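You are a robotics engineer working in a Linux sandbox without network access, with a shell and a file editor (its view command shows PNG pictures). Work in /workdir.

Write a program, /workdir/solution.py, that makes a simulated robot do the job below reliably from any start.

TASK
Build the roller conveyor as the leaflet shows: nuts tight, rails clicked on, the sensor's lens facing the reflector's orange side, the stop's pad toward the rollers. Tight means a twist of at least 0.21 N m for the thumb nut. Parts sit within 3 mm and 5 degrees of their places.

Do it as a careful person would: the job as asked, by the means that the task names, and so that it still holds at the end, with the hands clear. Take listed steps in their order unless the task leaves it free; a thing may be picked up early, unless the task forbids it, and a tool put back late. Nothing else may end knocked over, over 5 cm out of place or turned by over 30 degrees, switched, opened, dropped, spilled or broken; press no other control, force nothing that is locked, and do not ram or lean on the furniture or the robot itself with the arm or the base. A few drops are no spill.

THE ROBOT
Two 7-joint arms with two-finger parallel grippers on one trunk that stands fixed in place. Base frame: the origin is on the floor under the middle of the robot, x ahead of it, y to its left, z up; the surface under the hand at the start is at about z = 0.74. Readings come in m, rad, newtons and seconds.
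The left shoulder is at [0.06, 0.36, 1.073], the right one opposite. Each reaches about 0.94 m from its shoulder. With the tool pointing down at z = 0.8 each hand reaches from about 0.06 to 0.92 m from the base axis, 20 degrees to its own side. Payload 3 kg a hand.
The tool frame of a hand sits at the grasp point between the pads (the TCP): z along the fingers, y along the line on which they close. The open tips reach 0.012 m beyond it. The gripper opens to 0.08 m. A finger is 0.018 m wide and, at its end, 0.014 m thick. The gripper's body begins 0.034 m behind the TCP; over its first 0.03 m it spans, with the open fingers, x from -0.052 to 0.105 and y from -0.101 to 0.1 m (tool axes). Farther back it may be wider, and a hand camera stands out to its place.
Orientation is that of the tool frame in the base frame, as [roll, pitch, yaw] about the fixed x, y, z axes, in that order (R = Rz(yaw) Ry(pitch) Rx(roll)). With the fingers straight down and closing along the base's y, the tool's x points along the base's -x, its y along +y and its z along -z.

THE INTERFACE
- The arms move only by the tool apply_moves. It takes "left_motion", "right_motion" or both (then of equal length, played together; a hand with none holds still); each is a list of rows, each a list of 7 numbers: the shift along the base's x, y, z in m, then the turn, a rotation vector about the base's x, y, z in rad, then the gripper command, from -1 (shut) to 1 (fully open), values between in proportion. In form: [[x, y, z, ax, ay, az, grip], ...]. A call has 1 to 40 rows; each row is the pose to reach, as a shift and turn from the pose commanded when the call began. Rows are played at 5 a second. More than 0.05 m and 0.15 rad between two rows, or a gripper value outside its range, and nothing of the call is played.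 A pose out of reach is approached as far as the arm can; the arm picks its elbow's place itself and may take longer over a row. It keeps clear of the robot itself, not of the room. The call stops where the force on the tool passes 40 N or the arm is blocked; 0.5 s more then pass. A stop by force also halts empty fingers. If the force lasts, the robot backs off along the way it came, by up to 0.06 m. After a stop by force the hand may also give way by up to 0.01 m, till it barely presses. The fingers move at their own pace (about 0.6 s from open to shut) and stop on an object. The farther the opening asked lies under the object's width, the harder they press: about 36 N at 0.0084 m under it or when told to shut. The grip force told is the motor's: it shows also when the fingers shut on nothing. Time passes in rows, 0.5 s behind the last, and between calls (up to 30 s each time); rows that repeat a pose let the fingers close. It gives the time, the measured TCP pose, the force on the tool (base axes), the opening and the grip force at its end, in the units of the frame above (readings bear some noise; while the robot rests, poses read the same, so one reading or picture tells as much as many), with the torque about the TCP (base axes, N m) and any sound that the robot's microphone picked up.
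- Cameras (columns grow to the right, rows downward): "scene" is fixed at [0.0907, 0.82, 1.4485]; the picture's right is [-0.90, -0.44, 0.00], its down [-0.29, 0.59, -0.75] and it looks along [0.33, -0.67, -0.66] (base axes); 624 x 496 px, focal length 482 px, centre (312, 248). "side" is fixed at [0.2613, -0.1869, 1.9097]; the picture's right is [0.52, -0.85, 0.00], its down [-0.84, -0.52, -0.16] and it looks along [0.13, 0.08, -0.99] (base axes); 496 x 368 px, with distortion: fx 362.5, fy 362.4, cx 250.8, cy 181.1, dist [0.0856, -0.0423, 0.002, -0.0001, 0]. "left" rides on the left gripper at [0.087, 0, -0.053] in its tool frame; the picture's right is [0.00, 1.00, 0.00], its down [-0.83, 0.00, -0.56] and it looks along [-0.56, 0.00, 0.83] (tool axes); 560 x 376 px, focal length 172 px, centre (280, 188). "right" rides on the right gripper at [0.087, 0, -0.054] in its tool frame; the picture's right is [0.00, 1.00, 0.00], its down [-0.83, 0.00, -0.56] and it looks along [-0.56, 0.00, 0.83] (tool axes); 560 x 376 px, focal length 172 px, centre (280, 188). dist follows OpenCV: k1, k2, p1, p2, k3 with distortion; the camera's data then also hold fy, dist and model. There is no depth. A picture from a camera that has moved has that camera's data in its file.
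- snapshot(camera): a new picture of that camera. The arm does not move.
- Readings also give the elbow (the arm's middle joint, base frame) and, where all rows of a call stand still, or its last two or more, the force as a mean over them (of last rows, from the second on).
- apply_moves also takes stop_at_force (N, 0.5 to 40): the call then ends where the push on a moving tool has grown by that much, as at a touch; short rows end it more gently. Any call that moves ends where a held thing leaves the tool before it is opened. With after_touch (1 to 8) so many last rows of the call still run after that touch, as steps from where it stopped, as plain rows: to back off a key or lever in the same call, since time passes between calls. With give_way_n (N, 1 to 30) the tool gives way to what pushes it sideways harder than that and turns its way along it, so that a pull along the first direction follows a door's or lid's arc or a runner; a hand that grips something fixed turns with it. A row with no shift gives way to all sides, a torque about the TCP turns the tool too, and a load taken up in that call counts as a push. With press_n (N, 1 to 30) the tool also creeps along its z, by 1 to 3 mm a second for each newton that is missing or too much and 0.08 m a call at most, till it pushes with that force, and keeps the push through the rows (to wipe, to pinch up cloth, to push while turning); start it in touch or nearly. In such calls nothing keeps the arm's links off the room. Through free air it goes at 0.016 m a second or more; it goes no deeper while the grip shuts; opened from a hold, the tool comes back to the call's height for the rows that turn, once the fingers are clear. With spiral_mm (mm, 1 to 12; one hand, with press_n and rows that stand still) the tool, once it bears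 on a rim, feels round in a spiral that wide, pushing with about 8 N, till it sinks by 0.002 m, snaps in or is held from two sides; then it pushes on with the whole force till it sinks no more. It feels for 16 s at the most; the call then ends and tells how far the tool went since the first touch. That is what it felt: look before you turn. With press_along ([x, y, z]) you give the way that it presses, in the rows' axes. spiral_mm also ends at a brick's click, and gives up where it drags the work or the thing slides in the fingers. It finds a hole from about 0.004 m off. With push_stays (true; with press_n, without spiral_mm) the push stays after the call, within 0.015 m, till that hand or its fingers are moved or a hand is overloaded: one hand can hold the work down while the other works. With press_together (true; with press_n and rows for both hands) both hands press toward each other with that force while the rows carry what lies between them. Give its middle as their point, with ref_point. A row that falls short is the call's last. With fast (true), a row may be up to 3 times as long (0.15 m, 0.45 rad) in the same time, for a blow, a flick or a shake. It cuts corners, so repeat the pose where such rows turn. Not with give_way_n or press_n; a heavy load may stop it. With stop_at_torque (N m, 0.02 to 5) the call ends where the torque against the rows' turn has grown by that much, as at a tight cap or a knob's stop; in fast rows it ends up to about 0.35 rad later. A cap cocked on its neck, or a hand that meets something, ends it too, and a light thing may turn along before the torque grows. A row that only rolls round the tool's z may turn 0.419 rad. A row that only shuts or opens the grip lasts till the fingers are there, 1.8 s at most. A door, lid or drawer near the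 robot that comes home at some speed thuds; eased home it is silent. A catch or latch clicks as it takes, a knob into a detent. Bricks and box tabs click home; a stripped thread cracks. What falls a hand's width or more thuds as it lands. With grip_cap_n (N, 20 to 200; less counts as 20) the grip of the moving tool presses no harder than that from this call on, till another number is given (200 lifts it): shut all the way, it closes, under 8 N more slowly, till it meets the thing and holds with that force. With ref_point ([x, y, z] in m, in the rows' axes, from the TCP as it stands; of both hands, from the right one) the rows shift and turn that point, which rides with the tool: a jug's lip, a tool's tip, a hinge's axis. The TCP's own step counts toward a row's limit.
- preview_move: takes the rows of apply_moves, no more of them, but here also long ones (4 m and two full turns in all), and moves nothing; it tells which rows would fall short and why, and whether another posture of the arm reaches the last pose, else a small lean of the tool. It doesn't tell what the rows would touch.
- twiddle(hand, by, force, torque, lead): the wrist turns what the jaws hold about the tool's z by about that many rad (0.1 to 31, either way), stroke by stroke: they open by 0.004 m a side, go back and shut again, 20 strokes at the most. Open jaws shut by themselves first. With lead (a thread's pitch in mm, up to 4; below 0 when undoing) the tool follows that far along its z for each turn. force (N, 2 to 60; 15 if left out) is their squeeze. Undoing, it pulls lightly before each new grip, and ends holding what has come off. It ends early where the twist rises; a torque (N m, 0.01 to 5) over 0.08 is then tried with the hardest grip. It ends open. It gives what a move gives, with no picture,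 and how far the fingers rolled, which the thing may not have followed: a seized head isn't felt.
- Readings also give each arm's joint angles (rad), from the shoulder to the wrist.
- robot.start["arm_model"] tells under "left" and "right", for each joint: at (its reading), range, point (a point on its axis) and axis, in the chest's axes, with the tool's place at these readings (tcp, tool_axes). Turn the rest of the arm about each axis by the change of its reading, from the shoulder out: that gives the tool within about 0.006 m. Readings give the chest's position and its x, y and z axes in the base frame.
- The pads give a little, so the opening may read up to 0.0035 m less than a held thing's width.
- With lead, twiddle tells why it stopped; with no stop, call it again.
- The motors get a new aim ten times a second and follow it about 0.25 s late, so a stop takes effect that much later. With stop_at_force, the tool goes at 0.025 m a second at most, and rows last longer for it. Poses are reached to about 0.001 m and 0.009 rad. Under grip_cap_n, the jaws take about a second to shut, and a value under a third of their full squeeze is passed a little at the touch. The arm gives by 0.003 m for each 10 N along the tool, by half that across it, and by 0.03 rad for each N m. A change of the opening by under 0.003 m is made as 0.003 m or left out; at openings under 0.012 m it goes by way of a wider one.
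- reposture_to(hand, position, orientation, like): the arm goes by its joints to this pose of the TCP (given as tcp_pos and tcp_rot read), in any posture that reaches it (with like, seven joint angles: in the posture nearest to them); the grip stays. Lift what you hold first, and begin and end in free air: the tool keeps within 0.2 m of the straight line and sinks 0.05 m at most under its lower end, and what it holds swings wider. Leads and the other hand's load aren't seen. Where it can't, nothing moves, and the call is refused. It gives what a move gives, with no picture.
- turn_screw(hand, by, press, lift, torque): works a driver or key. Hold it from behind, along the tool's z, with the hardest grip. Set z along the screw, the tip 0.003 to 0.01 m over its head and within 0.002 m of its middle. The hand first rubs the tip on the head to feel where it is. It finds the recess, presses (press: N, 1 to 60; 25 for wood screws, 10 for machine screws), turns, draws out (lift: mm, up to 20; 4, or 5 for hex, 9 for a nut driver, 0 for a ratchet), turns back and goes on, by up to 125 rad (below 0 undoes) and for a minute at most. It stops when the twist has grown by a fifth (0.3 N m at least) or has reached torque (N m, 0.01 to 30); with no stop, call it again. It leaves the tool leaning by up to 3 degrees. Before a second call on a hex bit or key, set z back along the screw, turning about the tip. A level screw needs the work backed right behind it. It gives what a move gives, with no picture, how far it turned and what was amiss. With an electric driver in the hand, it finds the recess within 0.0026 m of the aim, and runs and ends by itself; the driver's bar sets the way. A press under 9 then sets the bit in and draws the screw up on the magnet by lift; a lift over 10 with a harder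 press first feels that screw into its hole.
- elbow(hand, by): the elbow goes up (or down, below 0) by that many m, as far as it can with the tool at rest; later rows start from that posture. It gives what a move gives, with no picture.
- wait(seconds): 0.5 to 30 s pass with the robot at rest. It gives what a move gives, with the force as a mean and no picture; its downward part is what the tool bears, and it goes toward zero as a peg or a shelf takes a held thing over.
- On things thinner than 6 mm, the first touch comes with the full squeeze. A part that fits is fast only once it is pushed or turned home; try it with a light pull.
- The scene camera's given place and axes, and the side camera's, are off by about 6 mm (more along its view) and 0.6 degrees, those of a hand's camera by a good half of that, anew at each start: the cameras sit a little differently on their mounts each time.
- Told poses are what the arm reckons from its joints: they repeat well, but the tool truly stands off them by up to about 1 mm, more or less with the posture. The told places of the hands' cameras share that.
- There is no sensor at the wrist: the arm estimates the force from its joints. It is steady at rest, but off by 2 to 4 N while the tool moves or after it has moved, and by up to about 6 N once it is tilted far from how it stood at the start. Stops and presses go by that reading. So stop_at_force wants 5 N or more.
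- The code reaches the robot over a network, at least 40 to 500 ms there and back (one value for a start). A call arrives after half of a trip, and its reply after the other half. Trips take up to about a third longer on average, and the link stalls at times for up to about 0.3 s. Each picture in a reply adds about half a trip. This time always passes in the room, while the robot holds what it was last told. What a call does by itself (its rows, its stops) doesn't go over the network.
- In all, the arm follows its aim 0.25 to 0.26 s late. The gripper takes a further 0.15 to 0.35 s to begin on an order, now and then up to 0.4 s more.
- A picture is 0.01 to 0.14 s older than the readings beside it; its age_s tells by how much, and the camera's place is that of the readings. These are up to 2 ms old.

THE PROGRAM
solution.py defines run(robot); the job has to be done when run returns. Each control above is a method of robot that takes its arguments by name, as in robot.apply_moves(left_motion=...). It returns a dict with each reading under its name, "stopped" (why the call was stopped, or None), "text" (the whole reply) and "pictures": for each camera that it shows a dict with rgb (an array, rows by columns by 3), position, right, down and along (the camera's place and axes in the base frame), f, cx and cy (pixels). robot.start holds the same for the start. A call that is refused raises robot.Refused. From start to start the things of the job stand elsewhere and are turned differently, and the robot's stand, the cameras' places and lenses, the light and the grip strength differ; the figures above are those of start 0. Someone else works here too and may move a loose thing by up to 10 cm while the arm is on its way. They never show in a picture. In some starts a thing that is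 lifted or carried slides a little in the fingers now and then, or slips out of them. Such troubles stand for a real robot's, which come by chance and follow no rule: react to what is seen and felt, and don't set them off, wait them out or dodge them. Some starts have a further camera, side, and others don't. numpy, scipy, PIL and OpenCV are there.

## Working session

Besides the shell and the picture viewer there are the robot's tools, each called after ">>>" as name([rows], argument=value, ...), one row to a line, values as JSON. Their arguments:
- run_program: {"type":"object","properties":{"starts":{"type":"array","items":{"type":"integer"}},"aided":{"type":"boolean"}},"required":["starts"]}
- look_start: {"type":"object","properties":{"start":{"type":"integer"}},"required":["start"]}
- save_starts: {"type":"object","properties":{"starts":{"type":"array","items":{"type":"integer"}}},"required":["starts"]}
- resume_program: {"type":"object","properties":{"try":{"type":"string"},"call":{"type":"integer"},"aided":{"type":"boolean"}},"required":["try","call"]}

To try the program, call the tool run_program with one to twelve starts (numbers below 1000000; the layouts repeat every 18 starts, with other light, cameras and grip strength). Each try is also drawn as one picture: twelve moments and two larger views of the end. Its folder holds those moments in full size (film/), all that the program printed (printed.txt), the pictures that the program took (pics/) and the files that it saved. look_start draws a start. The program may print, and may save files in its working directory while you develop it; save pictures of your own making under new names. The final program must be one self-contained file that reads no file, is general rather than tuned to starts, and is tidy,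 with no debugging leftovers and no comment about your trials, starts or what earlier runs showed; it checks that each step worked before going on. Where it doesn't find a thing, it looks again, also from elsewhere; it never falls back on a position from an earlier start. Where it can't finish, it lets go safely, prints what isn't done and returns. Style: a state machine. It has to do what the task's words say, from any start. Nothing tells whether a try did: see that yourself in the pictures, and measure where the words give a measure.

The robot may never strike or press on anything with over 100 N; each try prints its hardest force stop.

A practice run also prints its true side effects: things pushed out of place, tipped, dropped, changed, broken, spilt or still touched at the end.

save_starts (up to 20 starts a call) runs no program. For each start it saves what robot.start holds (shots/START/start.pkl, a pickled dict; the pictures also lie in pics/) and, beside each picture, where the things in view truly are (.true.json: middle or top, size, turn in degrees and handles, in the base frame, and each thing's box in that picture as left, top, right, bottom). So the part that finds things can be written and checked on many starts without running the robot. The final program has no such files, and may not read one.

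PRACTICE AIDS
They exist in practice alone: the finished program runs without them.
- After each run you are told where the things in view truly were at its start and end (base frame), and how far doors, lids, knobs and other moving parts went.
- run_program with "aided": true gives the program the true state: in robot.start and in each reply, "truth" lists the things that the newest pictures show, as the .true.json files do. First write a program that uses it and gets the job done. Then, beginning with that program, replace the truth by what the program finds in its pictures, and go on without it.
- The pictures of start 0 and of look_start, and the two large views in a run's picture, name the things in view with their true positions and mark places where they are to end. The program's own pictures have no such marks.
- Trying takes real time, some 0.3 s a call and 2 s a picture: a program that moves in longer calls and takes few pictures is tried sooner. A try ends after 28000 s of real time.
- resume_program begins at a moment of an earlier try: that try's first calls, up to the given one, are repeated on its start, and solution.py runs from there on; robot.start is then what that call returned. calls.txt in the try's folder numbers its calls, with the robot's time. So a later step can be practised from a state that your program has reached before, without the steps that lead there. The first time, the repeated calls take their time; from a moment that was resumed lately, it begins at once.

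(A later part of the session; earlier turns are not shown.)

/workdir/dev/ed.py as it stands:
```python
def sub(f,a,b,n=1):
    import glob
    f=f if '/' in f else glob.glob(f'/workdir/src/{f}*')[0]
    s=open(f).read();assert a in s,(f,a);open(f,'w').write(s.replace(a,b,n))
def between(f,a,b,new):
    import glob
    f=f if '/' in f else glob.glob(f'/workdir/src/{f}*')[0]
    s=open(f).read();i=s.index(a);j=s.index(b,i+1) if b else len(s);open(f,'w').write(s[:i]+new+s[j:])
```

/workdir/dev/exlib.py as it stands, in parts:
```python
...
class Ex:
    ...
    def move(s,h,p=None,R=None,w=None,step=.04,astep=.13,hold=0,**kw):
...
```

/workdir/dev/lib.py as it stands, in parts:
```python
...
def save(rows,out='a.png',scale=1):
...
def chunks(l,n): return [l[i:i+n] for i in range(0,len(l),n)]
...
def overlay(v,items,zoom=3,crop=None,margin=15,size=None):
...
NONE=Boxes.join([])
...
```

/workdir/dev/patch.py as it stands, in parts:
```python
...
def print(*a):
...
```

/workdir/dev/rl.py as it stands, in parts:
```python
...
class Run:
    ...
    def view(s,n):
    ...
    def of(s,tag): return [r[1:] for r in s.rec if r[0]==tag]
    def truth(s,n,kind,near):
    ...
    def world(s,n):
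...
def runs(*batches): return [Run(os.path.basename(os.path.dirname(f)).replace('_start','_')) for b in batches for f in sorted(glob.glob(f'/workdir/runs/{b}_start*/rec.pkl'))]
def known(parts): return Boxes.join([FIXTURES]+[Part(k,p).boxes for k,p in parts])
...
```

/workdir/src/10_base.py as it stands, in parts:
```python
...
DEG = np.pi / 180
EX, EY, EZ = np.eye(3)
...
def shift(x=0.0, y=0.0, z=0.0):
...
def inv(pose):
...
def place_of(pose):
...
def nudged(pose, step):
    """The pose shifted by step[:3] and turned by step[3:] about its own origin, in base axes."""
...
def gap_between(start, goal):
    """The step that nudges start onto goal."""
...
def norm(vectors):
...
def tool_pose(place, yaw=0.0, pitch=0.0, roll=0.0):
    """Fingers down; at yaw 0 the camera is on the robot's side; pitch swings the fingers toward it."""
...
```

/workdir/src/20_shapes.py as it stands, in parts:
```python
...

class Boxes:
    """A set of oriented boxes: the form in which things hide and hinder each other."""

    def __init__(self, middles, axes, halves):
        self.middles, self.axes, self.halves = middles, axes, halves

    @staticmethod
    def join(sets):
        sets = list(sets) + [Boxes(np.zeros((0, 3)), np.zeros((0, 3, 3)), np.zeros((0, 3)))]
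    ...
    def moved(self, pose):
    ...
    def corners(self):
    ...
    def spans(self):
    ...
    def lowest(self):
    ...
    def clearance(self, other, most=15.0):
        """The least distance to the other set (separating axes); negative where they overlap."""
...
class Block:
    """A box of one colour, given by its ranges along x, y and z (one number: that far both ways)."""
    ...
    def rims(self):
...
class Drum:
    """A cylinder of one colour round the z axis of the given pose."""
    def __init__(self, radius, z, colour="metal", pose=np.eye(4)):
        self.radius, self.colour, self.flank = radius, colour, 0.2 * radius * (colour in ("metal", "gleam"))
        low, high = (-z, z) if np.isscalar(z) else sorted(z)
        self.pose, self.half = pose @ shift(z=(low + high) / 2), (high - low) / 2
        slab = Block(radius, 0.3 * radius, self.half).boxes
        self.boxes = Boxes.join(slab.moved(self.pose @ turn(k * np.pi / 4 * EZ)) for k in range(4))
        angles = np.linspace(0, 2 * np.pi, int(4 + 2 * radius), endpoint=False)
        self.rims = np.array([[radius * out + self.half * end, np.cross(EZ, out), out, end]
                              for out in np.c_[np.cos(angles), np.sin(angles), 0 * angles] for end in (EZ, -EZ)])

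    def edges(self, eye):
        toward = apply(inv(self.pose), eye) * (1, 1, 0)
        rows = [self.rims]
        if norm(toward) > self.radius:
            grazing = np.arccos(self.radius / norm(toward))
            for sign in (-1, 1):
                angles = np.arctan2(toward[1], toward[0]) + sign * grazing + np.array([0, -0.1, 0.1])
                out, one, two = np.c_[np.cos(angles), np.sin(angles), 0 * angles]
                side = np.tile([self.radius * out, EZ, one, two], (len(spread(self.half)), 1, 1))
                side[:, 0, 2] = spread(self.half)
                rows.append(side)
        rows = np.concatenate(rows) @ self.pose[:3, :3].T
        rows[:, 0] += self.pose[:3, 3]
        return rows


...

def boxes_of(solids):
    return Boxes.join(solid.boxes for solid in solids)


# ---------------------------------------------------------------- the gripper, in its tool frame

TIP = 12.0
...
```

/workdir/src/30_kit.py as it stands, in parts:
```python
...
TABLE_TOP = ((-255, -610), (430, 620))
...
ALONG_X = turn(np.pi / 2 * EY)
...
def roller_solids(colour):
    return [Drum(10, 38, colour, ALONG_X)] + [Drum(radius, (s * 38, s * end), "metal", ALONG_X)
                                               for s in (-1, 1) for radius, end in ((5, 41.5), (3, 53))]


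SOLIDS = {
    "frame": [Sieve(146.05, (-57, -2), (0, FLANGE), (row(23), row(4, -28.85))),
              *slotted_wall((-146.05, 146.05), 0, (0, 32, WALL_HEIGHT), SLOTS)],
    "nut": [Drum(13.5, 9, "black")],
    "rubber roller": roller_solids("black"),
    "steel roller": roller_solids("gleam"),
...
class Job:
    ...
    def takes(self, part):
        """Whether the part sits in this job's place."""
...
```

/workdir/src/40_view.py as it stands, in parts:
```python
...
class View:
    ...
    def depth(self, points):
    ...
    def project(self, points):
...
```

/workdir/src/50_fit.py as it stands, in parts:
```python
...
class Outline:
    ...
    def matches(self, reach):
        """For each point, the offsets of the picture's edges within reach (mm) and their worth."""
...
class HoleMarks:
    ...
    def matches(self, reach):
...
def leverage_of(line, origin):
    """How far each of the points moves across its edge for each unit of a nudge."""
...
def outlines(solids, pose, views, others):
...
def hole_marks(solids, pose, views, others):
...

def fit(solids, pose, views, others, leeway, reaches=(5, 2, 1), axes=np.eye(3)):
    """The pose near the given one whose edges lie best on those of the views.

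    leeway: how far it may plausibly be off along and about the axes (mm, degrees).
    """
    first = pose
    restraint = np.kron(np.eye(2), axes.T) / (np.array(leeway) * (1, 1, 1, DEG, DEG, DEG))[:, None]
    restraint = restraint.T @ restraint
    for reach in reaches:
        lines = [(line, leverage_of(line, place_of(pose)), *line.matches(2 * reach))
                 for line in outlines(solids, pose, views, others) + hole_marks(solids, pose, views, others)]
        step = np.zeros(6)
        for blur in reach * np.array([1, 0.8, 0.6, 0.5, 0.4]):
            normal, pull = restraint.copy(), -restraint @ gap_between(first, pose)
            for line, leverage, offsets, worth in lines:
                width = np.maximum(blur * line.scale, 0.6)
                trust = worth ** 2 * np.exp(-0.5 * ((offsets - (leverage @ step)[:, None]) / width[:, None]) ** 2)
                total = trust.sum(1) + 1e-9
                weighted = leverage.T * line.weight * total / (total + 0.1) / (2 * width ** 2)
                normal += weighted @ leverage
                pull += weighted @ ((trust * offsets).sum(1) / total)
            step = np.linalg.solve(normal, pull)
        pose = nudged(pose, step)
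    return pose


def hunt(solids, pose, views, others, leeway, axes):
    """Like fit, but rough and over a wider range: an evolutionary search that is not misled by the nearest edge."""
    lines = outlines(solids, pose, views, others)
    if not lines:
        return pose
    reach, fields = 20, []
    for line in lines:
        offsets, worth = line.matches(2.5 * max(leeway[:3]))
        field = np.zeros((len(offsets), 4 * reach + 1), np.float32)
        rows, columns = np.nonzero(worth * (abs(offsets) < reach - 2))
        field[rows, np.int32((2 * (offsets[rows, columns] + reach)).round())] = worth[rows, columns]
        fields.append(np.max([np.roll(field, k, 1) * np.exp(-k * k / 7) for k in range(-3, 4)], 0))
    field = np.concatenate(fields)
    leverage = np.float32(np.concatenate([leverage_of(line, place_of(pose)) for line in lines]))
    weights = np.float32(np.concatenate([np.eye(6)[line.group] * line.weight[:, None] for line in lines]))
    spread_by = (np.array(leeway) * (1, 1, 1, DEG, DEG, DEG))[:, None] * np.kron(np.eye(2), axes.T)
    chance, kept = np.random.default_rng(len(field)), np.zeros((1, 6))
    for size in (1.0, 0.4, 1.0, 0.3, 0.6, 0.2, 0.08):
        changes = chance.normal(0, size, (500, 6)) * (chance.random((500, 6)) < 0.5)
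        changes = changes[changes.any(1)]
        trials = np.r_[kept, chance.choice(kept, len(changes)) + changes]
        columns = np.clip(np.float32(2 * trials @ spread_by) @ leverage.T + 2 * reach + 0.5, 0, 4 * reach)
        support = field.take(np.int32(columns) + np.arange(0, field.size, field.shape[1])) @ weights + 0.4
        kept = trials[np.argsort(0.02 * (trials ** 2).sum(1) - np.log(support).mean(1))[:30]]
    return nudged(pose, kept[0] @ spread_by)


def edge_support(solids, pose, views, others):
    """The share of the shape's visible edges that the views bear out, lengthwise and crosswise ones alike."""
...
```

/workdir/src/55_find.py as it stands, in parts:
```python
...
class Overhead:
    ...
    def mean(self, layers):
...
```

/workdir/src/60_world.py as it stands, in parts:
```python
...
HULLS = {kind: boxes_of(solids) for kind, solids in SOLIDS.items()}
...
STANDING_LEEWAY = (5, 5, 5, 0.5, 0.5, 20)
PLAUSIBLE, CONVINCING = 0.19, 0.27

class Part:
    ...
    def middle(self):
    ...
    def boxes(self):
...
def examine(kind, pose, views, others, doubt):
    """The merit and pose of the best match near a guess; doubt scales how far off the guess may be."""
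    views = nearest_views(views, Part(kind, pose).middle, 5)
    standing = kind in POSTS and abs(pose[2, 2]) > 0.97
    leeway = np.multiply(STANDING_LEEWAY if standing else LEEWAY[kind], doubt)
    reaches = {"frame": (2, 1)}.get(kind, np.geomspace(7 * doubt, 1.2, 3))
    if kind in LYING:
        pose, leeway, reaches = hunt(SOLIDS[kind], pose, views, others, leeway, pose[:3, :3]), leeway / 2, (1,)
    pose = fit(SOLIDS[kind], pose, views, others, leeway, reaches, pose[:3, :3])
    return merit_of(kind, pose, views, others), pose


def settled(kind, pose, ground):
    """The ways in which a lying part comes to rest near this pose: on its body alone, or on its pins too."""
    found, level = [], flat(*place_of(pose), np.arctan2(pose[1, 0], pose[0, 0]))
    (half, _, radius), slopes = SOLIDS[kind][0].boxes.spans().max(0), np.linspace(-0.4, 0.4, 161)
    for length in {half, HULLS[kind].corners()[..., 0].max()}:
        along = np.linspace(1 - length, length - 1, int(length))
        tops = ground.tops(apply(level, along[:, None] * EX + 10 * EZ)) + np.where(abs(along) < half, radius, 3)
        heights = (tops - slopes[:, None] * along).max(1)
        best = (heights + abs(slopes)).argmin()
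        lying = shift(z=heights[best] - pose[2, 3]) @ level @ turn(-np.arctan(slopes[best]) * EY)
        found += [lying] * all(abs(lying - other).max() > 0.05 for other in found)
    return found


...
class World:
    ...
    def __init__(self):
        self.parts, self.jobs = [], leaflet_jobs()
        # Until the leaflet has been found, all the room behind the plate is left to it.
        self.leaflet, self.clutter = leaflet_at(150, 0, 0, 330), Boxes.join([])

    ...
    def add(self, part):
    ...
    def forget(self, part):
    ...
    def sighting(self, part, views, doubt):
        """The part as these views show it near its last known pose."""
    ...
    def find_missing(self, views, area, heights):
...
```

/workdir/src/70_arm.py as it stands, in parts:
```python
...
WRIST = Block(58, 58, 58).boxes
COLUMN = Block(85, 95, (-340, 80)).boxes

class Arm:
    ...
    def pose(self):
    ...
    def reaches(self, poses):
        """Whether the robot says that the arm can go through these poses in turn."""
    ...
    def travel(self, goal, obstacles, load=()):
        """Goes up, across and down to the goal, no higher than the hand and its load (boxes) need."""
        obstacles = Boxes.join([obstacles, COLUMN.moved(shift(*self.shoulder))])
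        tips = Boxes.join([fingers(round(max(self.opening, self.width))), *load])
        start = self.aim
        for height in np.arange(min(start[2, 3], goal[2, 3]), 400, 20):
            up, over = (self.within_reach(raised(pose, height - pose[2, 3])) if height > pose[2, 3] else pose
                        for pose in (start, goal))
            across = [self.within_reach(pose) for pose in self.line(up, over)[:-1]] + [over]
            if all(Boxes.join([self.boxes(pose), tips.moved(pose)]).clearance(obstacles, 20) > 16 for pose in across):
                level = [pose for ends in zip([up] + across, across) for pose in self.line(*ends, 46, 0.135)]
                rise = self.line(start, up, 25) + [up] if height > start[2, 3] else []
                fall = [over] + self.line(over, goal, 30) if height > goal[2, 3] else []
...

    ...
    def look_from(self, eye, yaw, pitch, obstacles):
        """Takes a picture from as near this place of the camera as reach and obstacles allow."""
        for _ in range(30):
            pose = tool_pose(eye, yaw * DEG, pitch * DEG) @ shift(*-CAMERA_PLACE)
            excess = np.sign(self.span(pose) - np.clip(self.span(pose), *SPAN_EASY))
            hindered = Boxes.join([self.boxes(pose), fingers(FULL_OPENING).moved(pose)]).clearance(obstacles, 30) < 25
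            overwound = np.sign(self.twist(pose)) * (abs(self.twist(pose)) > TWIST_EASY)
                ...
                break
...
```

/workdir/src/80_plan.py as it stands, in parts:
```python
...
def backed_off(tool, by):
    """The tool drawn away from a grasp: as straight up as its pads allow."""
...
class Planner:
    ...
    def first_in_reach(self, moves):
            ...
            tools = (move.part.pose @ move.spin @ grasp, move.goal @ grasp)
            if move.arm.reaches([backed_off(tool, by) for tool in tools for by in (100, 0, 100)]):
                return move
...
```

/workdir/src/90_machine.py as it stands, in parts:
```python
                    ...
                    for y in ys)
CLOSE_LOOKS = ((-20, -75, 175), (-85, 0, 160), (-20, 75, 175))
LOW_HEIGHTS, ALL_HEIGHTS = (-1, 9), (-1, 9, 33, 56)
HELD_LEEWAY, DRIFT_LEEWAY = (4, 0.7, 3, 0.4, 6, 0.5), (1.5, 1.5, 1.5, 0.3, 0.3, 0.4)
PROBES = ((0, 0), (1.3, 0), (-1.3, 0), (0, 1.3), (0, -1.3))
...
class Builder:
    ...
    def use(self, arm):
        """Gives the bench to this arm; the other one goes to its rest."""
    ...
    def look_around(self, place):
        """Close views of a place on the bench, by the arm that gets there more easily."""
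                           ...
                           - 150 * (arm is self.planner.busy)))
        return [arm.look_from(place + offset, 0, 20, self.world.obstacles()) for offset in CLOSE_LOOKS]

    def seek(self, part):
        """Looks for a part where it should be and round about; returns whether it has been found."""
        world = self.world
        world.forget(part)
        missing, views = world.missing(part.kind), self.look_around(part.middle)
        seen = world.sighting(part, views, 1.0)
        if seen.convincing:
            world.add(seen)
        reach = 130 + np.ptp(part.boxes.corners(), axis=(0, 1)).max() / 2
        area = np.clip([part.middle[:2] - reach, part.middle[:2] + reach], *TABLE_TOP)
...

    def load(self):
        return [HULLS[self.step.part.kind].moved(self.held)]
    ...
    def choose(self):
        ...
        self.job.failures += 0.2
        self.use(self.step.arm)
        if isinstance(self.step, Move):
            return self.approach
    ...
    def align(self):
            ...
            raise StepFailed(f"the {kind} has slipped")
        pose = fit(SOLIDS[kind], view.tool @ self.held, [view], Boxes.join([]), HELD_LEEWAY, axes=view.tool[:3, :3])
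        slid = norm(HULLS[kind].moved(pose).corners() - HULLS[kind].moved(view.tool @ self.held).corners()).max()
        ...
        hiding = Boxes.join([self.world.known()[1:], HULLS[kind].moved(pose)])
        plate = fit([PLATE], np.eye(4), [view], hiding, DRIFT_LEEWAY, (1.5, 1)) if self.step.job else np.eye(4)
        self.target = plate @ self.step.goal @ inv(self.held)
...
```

View /workdir/v/a.png

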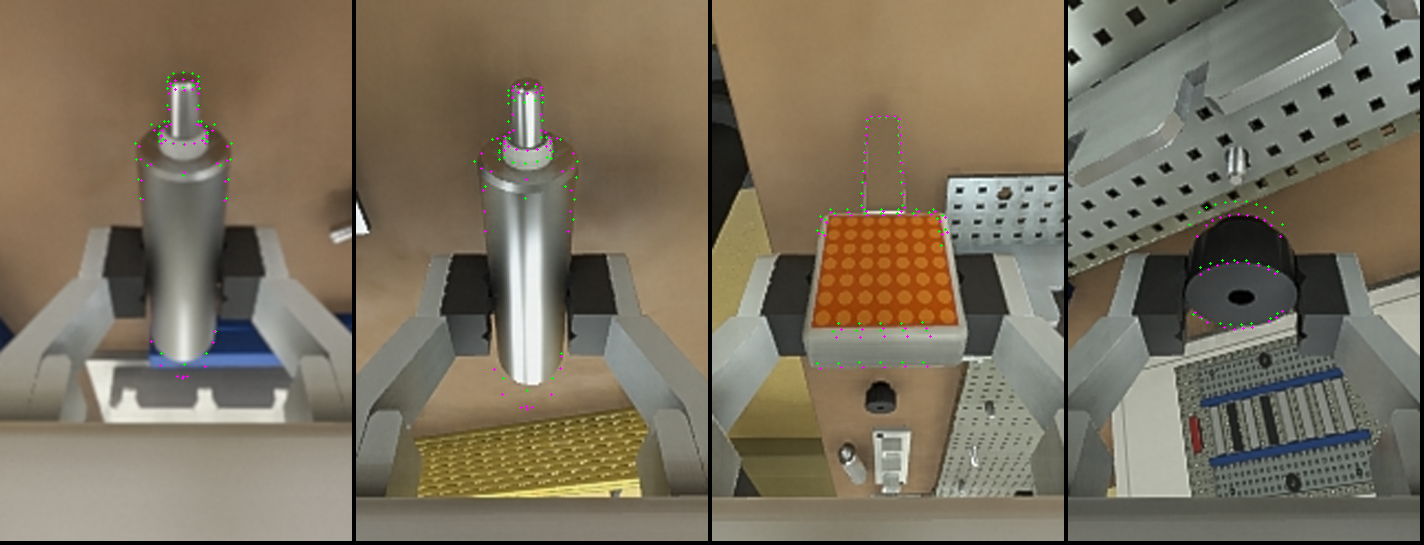

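```bash
cd /workdir; grep -v -E "found|choose|STOP" runs/015_start9/log.txt | cut -c1-170 | sed -n '50,60p'; cd dev; python3 - <<'EOF'
from rl import *
ims=[]
r=Run('015_12')
for n in (155,157,162,169,171,173,175):
    v=r.view(n);c=r.truth(n,'nut',v.tool[:3,3])[0];u=v.project(c).astype(int);R=int(22*v.focal/v.depth(c))
    ims.append(cv2.resize(np.uint8(255*(np.pad(v.rgb,((99,99),(99,99),(0,0)))[u[1]+99-R:u[1]+99+R,u[0]+99-R:u[0]+99+R]/255.)**.5),(250,250),interpolation=cv2.INTER_CUBIC))
r=Run('015_2')
for n in (111,113,116):
    v=r.view(n);c=r.truth(n,'nut',v.tool[:3,3])[0];u=v.project(c).astype(int);R=int(22*v.focal/v.depth(c))
    v.rgb=np.uint8(255*(v.rgb/255.)**.5)
    ims.append(overlay(v,[(SOLIDS['nut'],shift(*c))],crop=(u[0]-R,u[1]-R,u[0]+R,u[1]+R),size=250))
save(chunks(ims,5))
EOF
```

```text
   feel #137 left 11.3 err [ 0.2  1.  11.3 -0.5  0.  -0.3] F [-0.3, 1.2, -1.0] w3.7
   feel #140 left 10.9 err [ 0.6 -0.1 10.9 -0.5  0.   0. ] F [-0.2, 0.2, 0.7] w3.7
   feel #143 left 12.7 err [-0.1  1.7 12.7 -0.  -0.1 -0.2] F [-0.3, 3.5, -1.7] w3.7
PRINT set_down: the frame does not go into its place
 > recover #144
   align #146 held d [-2.1 -0.6 -0.4 -0.  -2.   0. ] drift [0. 0. 0. 0. 0. 0.] prior terr[ 0.6 -0.4 -0.7] yaw-180.0 tilt2 post terr[-0.6  0.2 -0.3] 
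   feel #148 left 3.7 err [ 0.6 -0.2  3.7 -0.1 -0.   0.1] F [-1.5, -1.2, 0.1] w3.7
   sight frame [151] m0.71 [-29.4 244.4 -13. ] y-179.7 t0.5 d [ 0.1 -0.  -0.1 -0.   0.   0. ] terr[-0.5 -0.3 -0.1] yaw-180.0 tilt0
== #152 t257 near frame | frame fit left [-29.4 244.   31. ] y-179.7 t10.0 18 -> [-45.   0.  44.] y-90.0 t10.0 16 cost 0.5 2s
   sight frame [154, 156] m0.69 [-29.3 244.2 -12.8] y-179.7 t0.4 d [ 0.1 -0.2  0.2 -0.1  0.   0. ] terr[-0.4 -0.5  0.1] yaw-180.0 tilt0
   feel #158 left -0.3 err [ 0.1  0.  -0.3 -0.   0.1 -0.1] F [-0.1, -1.9, 0.7] w18.0
```

View /workdir/v/a.png

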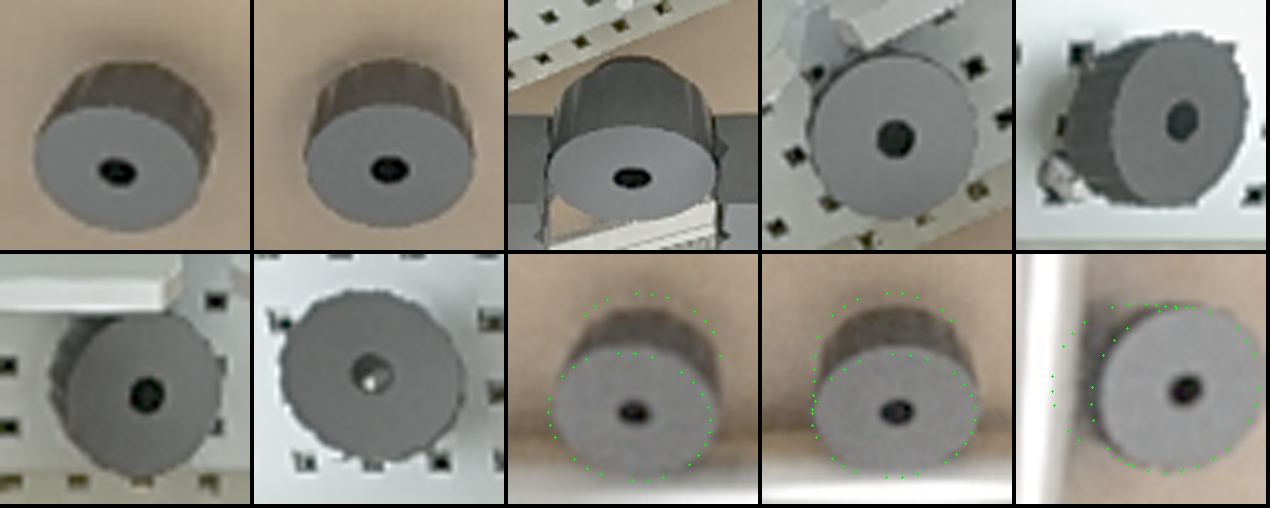

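```bash
cd /workdir; grep -v -E "found|choose|STOP" runs/015_start9/log.txt | cut -c1-170 | sed -n '61,100p' | grep -E "align|==|feel" | awk '/align|==/ || c++%5==0'; cd dev; python3 - <<'EOF'
from rl import *
r=Run('015_9');w=r.world(130)
print([(p.kind,p.pose[:3,3].round()) for p in w.parts if norm(p.middle)<260])
save([[r.view(n).rgb for n in (129,[a[1] for a in r.of('align')][4])]])
EOF
```

```text
   align #161 held d [ 0.3 -0.3  0.1  0.3 -0.   0.1] drift [ 0.6 -0.6 -0.1 -0.2  0.   0. ] prior terr[ 0.5 -1.1  0.3] yaw-91.0 tilt0 post terr[-0.3 -0.3  0.3] 
   feel #163 left 11.2 err [ 0.5  1.2 11.2 -0.5  0.3 -0.2] F [-1.3, 1.3, -0.1] w3.7
   align #178 held d [-1.7 -0.9  0.3  0.1 -0.9  0.1] drift [ 0.  0. -0.  0.  0.  0.] prior terr[-0.3 -0.6 -0.2] yaw-179.0 tilt1 post terr[-1.5  0.3 -0.2] 
   feel #180 left 3.8 err [ 0.1  0.5  3.8 -0.1 -0.  -0.3] F [-0.7, -1.2, -2.9] w3.7
== #184 t305 near frame | frame fit left [-28.8 244.4  30.8] y-179.9 t10.0 18 -> [-45.   0.  44.] y-90.0 t10.0 16 cost 0.5 2s
   align #193 held d [ 0.7 -0.9  0.7  0.4  0.6  0.4] drift [ 0.1  0.4 -0.1 -0.1 -0.1 -0. ] prior terr[ 0.2 -0.5  0.1] yaw-91.0 tilt0 post terr[-0.5 -0.3 -0.1] 
   feel #204 left 11.1 err [ 0.4  0.1 11.1 -0.3 -0.1  0.2] F [-0.1, -0.4, -2.7] w3.7
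   align #210 held d [-1.9 -0.7 -0.7  0.1 -1.6 -0.1] drift [ 0.  0.  0. -0. -0.  0.] prior terr[ 0.1 -0.  -0.9] yaw-179.0 tilt2 post terr[-1.2  0.6 -0.4] 
[('rubber roller', array([-126., -166.,   -3.])), ('sensor', array([-131.,  -71.,  -14.])), ('stop', array([-203.,  128.,  -13.])), ('nut', array([-133.,   84.,   -5.])), ('nut', array([-214., -133.,   -3.])), ('steel roller', array([ 168., -186.,   -2.])), ('steel roller', array([178., -15.,  -3.])), ('reflector', array([ -58., -207.,  -14.])), ('frame', array([46., -0., -1.]))]
```

View /workdir/v/a.png

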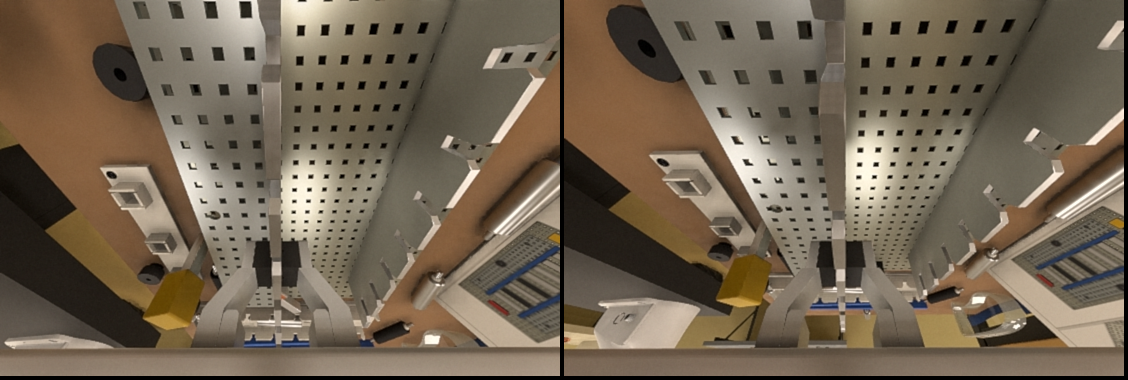

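```bash
cd /workdir/dev; cat > t10.py <<'EOF'
from rl import *
R=runs('015')
def cases(kind):
    out=[]
    for r in R:
        for st,k,p0,ns,doubt,p,m,parts in r.of('sight'):
            if k==kind and (t:=r.truth(ns[-1],k,p[:3,3])) and norm(t[0]-p[:3,3])<4 and t[2]<7:
                q=p.copy();q[:3,3]=t[0];out.append((q,[r.view(n) for n in ns],known(parts)))
        for k,n,h,h2,goal,target,job,parts in r.of('align'):
            if k==kind and n not in (64,82,101,164): v=r.view(n);out.append((v.tool@h,[v],NONE))
    return out
def opt(make,x,steps,C,lee):
    def sc(x):
        S=make(*x);return np.mean([edge_support(S,fit(S,q,V,O,lee,(1.5,1),q[:3,:3]),V,O) for q,V,O in C])
    x=np.array(x,float);b=sc(x);print(x,b)
    for f in (1,.5,.25):
        for i,s in enumerate(steps):
            for sg in (1,-1):
                while s:
                    y=x.copy();y[i]+=sg*s*f;c=sc(y)
                    if c>b: x,b=y,c
                    else: break
        print(x,b)
C=cases('nut');print(len(C))
opt(lambda R,z,r,h,t:[Drum(R,(z,t),'black'),Drum(r,(-9,z),'black'),Drum(h,(t,t+.05))],(13.3,-4,9,2.4,9),(.4,1,1,.3,0),C,(1,1,.3,.3,.3,.01))
C=cases('steel roller')[:14];print(len(C))
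opt(lambda R,a,r,b,c,d,p,e:[Drum(R,a,'metal',ALONG_X)]+[Drum(rr,(s*a,s*end),'metal',ALONG_X) for s in(-1,1) for rr,end in((r,b),(c,d),(p,e))],(10,36,8.3,38,5,41.5,3,53),(0,.6,.6,.5,.4,.6,.3,.6),C,(2,1,.5,.01,.5,1))
EOF
time python3 t10.py
```

```text
9
[13.3 -4.   9.   2.4  9. ] 0.41069749781810033
[13.3 -3.  10.   2.4  9. ] 0.4227361006717741
[13.3 -3.   9.5  2.4  9. ] 0.42688399138916167
[13.4  -2.75  9.5   2.4   9.  ] 0.43050915384263955
14
[10.  36.   8.3 38.   5.  41.5  3.  53. ] 0.46974419717043264
[10.  37.2  9.5 38.   4.6 40.9  2.4 53. ] 0.5109584927312206
[10.  37.2  9.5 37.5  4.8 40.9  2.4 53. ] 0.5188410259055167
[10.   37.35  9.65 37.62  4.8  40.9   2.48 53.  ] 0.5213454566687757
real	0m11.921s
user	0m11.687s
sys	0m0.167s
```

```bash
cd /workdir/dev; python3 - <<'EOF'
from rl import *
r=Run('015_12');ims=[]
NUT=[Drum(13.3,(-3,9),'black'),Drum(9.5,(-9,-3),'black'),Drum(2.4,(9,9.05))]
RO=[Drum(10,37,'metal',ALONG_X)]+[Drum(rr,(s*37,s*end),'metal',ALONG_X) for s in(-1,1) for rr,end in((4.8,41),(2.5,53))]
for k,n,h,h2,goal,target,job,parts in r.of('align'):
    if n in(80,99,162):
        v=r.view(n);v.rgb=np.uint8(255*(v.rgb/255.)**.6);ims.append(overlay(v,[(NUT if k=='nut' else RO,v.tool@h)],crop=(240,200,320,300) if k=='nut' else (245,155,315,255),zoom=6))
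save([ims])
EOF
```

```text
(no output)
```

View /workdir/v/a.png

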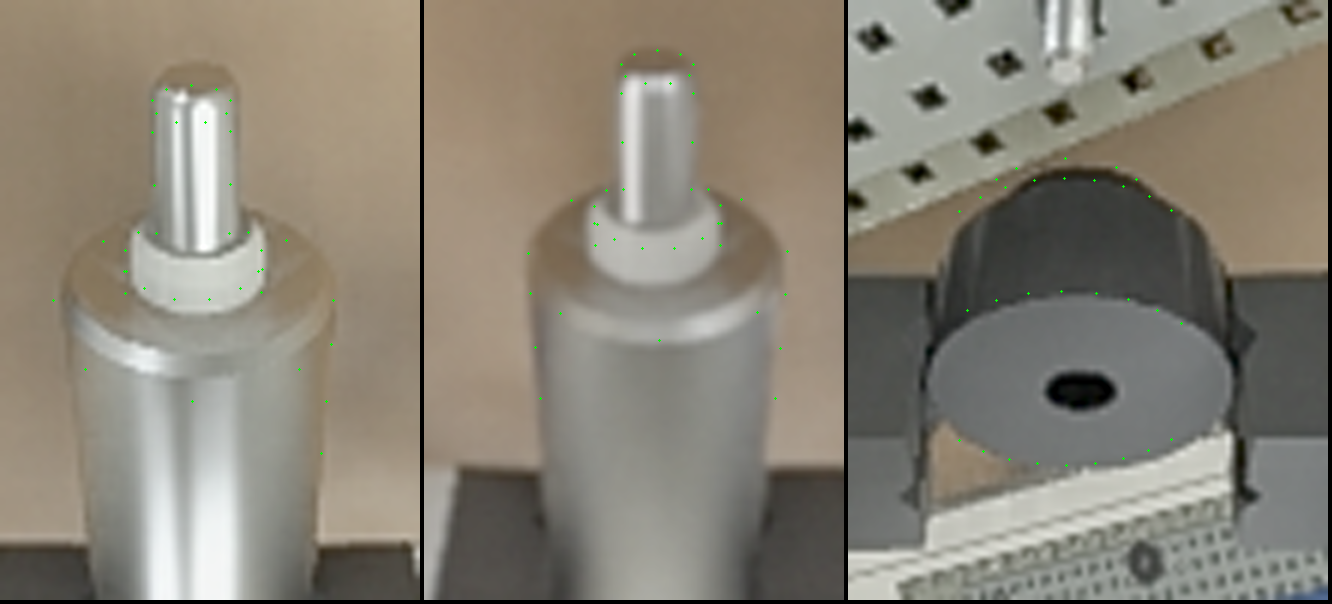

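```bash
cd /workdir/dev; python3 - <<'EOF'
from ed import *
sub('20','''        angles = np.linspace(0, 2 * np.pi, int(4 + 2 * radius), endpoint=False)
        self.rims = np.array([[radius * out + self.half * end, np.cross(EZ, out), out, end]
                              for out in np.c_[np.cos(angles), np.sin(angles), 0 * angles] for end in (EZ, -EZ)])
''','''        angles = np.linspace(0, 2 * np.pi, 2 * int(4 + 2 * radius), endpoint=False)
        self.rims = np.array([[radius * out + self.half * end, np.cross(EZ, out), out, end]
                              for end in (EZ, -EZ) for out in np.c_[np.cos(angles), np.sin(angles), 0 * angles]])
''')
sub('20','''        rows = [self.rims]
''','''        rows = [self.rims[::1 if norm(eye) < CLOSE_UP else 2]]
''')
sub('20','''class Boxes:''','''CLOSE_UP = 140.0


class Boxes:''')
between('/workdir/dev/t10.py',"C=cases('nut')",None,'''C=cases('nut');print(len(C))
opt(lambda R,z,r,h,t:[Drum(R,(z,t),'black'),Drum(r,(-9,z),'black'),Drum(h,(t-1,t+.2))],(13.3,-.5,10.3,2.4,9),(.4,1,1,.3,0),C,(1,1,.3,.3,.3,.01))
opt(lambda R,z,r,h,t:[Drum(R,(z,t),'black'),Drum(r,(-9,z),'black'),Drum(h,(t-1,t+.2))],(13.3,-.5,10.3,2.4,9),(.4,1,1,.3,0),[c for c in C if len(c[1])==1],(1,1,.3,.3,.3,.01))
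C=cases('steel roller');C=[c for c in C if c[2] is NONE];print(len(C))
opt(lambda R,a,r,b,c,d,p,e:[Drum(R,a,'metal',ALONG_X)]+[Drum(rr,(s*a,s*end),'metal',ALONG_X) for s in(-1,1) for rr,end in((r,b),(c,d),(p,e))],(10,37,9,38,4.5,41.5,2.5,53),(0,.6,.6,.5,.4,.6,.3,0),C,(2,1,.5,.01,.5,1))
C=cases('rubber roller');print(len(C))
opt(lambda R,a,r,b,c,d,p,e:[Drum(R,a,'metal',ALONG_X)]+[Drum(rr,(s*a,s*end),'metal',ALONG_X) for s in(-1,1) for rr,end in((r,b),(c,d),(p,e))],(10,37,9,38,4.5,41.5,2.5,53),(0,.6,.6,.5,.4,.6,.3,0),C,(2,1,.5,.01,.5,1))
''')
EOF
python3 t10.py
```

```text
9
[13.3 -0.5 10.3  2.4  9. ] 0.42896120170466095
[13.7 -2.5  8.3  3.   9. ] 0.4899431586105055
[13.5 -2.5  8.3  3.   9. ] 0.5026535551373982
[13.5  -2.25  8.55  3.    9.  ] 0.5036399161410184
[13.3 -0.5 10.3  2.4  9. ] 0.43025552287081054
[14.1 -3.5  9.3  3.   9. ] 0.6260946424754974
[14.1  -2.5   8.8   3.15  9.  ] 0.646102374580594
[14.   -2.5   8.8   3.15  9.  ] 0.6567448052448049
7
[10.  37.   9.  38.   4.5 41.5  2.5 53. ] 0.5953477123401058
[10.  37.   9.  37.5  4.9 40.9  2.5 53. ] 0.5973289173026349
[10.   36.4   9.   37.5   4.7  41.2   2.35 53.  ] 0.6108621758821303
[10.   36.4   9.   37.5   4.7  41.2   2.35 53.  ] 0.6108621758821303
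2
[10.  37.   9.  38.   4.5 41.5  2.5 53. ] 0.6260763088317006
[10.  37.   9.6 37.5  4.9 41.5  2.5 53. ] 0.6643265087862786
[10.  37.   9.6 37.5  4.9 41.5  2.5 53. ] 0.6643265087862786
[10.   37.    9.6  37.5   4.9  41.35  2.5  53.  ] 0.6655041423622539
```

```bash
cd /workdir/dev; python3 - <<'EOF'
from ed import *
sub('30','''    return [Drum(10, 38, colour, ALONG_X)] + [Drum(radius, (s * 38, s * end), "metal", ALONG_X)
                                               for s in (-1, 1) for radius, end in ((5, 41.5), (3, 53))]''','''    return [Drum(10, 37.4, colour, ALONG_X)] + [Drum(radius, (s * 37.4, s * end), "metal", ALONG_X)
                                                 for s in (-1, 1) for radius, end in ((4.8, 41.3), (2.5, 53))]''')
sub('30','[Drum(13.5, 9, "black")]','[Drum(13.6, (-2.3, 9), "black"), Drum(8.6, (-9, -2.3), "black"), Drum(3, (8, 9.2))]')
sub('20','''def boxes_of(solids):
    return Boxes.join(solid.boxes for solid in solids)
''','''def boxes_of(solids):
    return Boxes.join(solid.boxes for solid in solids)


NOTHING = Boxes.join([])
''')
sub('60','''    (half, _, radius), slopes = SOLIDS[kind][0].boxes.spans().max(0), np.linspace(-0.4, 0.4, 161)
''','''    half, radius, slopes = SOLIDS[kind][0].boxes.spans()[:, 0].max(), -HULLS[kind].lowest(), np.linspace(-0.4, 0.4, 161)
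''')
sub('60','radius, 3)','radius, 2.5)')
sub('60','Boxes.join([])','NOTHING')
sub('60','others, leeway, pose[:3, :3]), leeway / 2','others, leeway), leeway / 2')
sub('60','leeway, reaches, pose[:3, :3])','leeway, reaches)')
between('50','def fit(','        step = np.zeros(6)','''def fit(solids, pose, views, others, leeway, reaches, pivot=np.eye(4)):
    """The pose near the given one whose edges lie best on those of the views.

    leeway: how far it may plausibly be off along and about the axes of the pivot, a frame on the shape (mm, degrees).
    """
    first = pose @ pivot
    restraint = np.kron(np.eye(2), first[:3, :3].T) / (np.array(leeway) * (1, 1, 1, DEG, DEG, DEG))[:, None]
    restraint = restraint.T @ restraint
    for reach in reaches:
        lines = [(line, leverage_of(line, place_of(pose @ pivot)), *line.matches(2 * reach))
                 for line in outlines(solids, pose, views, others) + hole_marks(solids, pose, views, others)]
''')
sub('50','gap_between(first, pose)','gap_between(first, pose @ pivot)')
sub('50','pose = nudged(pose, step)','pose = nudged(pose @ pivot, step) @ inv(pivot)')
sub('50','others, leeway, axes):','others, leeway, pivot=np.eye(4)):')
sub('50','[leverage_of(line, place_of(pose)) for','[leverage_of(line, place_of(pose @ pivot)) for')
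sub('50','np.kron(np.eye(2), axes.T)','np.kron(np.eye(2), (pose @ pivot)[:3, :3].T)')
sub('50','return nudged(pose, kept[0] @ spread_by)','return nudged(pose @ pivot, kept[0] @ spread_by) @ inv(pivot)')
sub('60','''def settled(''','''def examine_held(kind, held, view):
    """How a part sits in the tool frame: about as it was taken, unless a slide explains the picture much better."""
    solids, pose, pivot = SOLIDS[kind], view.tool @ held, inv(held)
    stayed, slid = (fit(solids, guess, [view], NOTHING, GRASP_LEEWAY, (1.5, 1, 0.7), pivot)
                    for guess in (pose, hunt(solids, pose, [view], NOTHING, SLIDE_LEEWAY, pivot)))
    better = edge_support(solids, slid, [view], NOTHING) > 1.25 * edge_support(solids, stayed, [view], NOTHING)
    return inv(view.tool) @ (slid if better else stayed)


def settled(''')
sub('60','PLAUSIBLE, CONV','GRASP_LEEWAY, SLIDE_LEEWAY = (0.8, 0.5, 0.6, 0.3, 0.8, 0.3), (4, 0.3, 5, 0.1, 6, 0.1)\nPLAUSIBLE, CONV')
sub('70','''        obstacles = Boxes.join([obstacles, COLUMN.moved(shift(*self.shoulder))])
''','''        far = norm((place_of(goal) - place_of(self.aim))[:2]) > 120
        obstacles = Boxes.join([obstacles, COLUMN.moved(shift(*self.shoulder))] + [HEADROOM] * far)
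''')
sub('70','''[HEADROOM] * far)''','''[HEADROOM] * bool(far))''')
sub('70','''COLUMN = ''','''HEADROOM = Block(*zip(*TABLE_TOP), (0, 74)).boxes
COLUMN = ''')
sub('70','''        for _ in range(30):
            pose = tool_pose(eye''','''        avoided = Boxes.join([obstacles, HEADROOM])
        for _ in range(30):
            pose = tool_pose(eye''')
sub('70','.clearance(obstacles, 30) < 25','.clearance(avoided, 30) < 22')
sub('80','''            if move.arm.reaches([backed_off(tool, by) for tool in tools for by in (100, 0, 100)]):''','''            poses = [backed_off(tool, by) for tool in tools for by in (80, 0, 80)]
            if move.arm is not self.busy or move.arm.reaches(poses):''')
sub('90','''        self.use(self.step.arm)
        if isinstance''','''        if self.step.arm is not self.planner.busy:
            self.use(self.step.arm)
            if isinstance(self.step, Move) and not self.planner.first_in_reach([self.step]):
                return self.choose
        if isinstance''')
sub('90','((-20, -75, 175), (-85, 0, 160), (-20, 75, 175))','((-50, -75, 175), (-115, 0, 175), (-50, 75, 175))')
sub('90','place + offset, 0, 20,','place + offset, 0, 5,')
sub('90','''HELD_LEEWAY, DRIFT_LEEWAY = (4, 0.7, 3, 0.4, 6, 0.5), (1.5''','DRIFT_LEEWAY = (1.5')
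between('90','    def seek(','    def load(','''    def seek(self, part):
        """Looks for a part where it should be and round about; returns whether it has been found."""
        views = self.look_around(part.middle)
        self.world.forget(part)
        missing = self.world.missing(part.kind)
        self.world.review(part, views)
        return self.world.missing(part.kind) < missing

''')
between('90','        pose = fit(SOLIDS[kind], view.tool','        plate = fit','''        before = self.load()[0].corners()
        self.held = examine_held(kind, self.held, view)
        slid = norm(self.load()[0].corners() - before).max()
        hiding = Boxes.join([self.world.known()[1:], self.load()[0].moved(view.tool)])
''')
sub('90','LOW_HEIGHTS, ALL_HEIGHTS = (-1, 9), (-1, 9, 33, 56)\n','')
sub('60','PLAUSIBLE, CONV','LOW_HEIGHTS, ALL_HEIGHTS = (-1, 9), (-1, 9, 33, 56)\nPLAUSIBLE, CONV')
open('/workdir/src/60_world.py','a').write('''
    def review(self, sought, views):
        """Takes in what close views show of a sought part and of the loose parts round it."""
        reach = 130 + np.ptp(sought.boxes.corners(), axis=(0, 1)).max() / 2
        area = np.clip([sought.middle[:2] - reach, sought.middle[:2] + reach], *TABLE_TOP)
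        neighbours = [part for part in self.loose if norm((part.middle - sought.middle)[:2]) < reach]
        doubted = [part for part in neighbours if self.sighting(part, views, 0.3).merit < PLAUSIBLE]
        for part in doubted:
            self.forget(part)
        seen = self.sighting(sought, views, 1.0)
        if any(job.takes(seen) for job in self.jobs if job.part is None) or seen.boxes.clearance(self.obstacles()) < 3:
            if seen.convincing:
                self.add(seen)
            elif seen.merit > PLAUSIBLE:
                doubted.append(seen)
        self.find_missing(views, area, ALL_HEIGHTS)
        for part in doubted:
            if self.missing(part.kind):
                self.add(part)
''')
EOF
cd ..; python3 dev/build.py --limit 2400 && python3 -c "import solution"
```

```text
2033 lines
```

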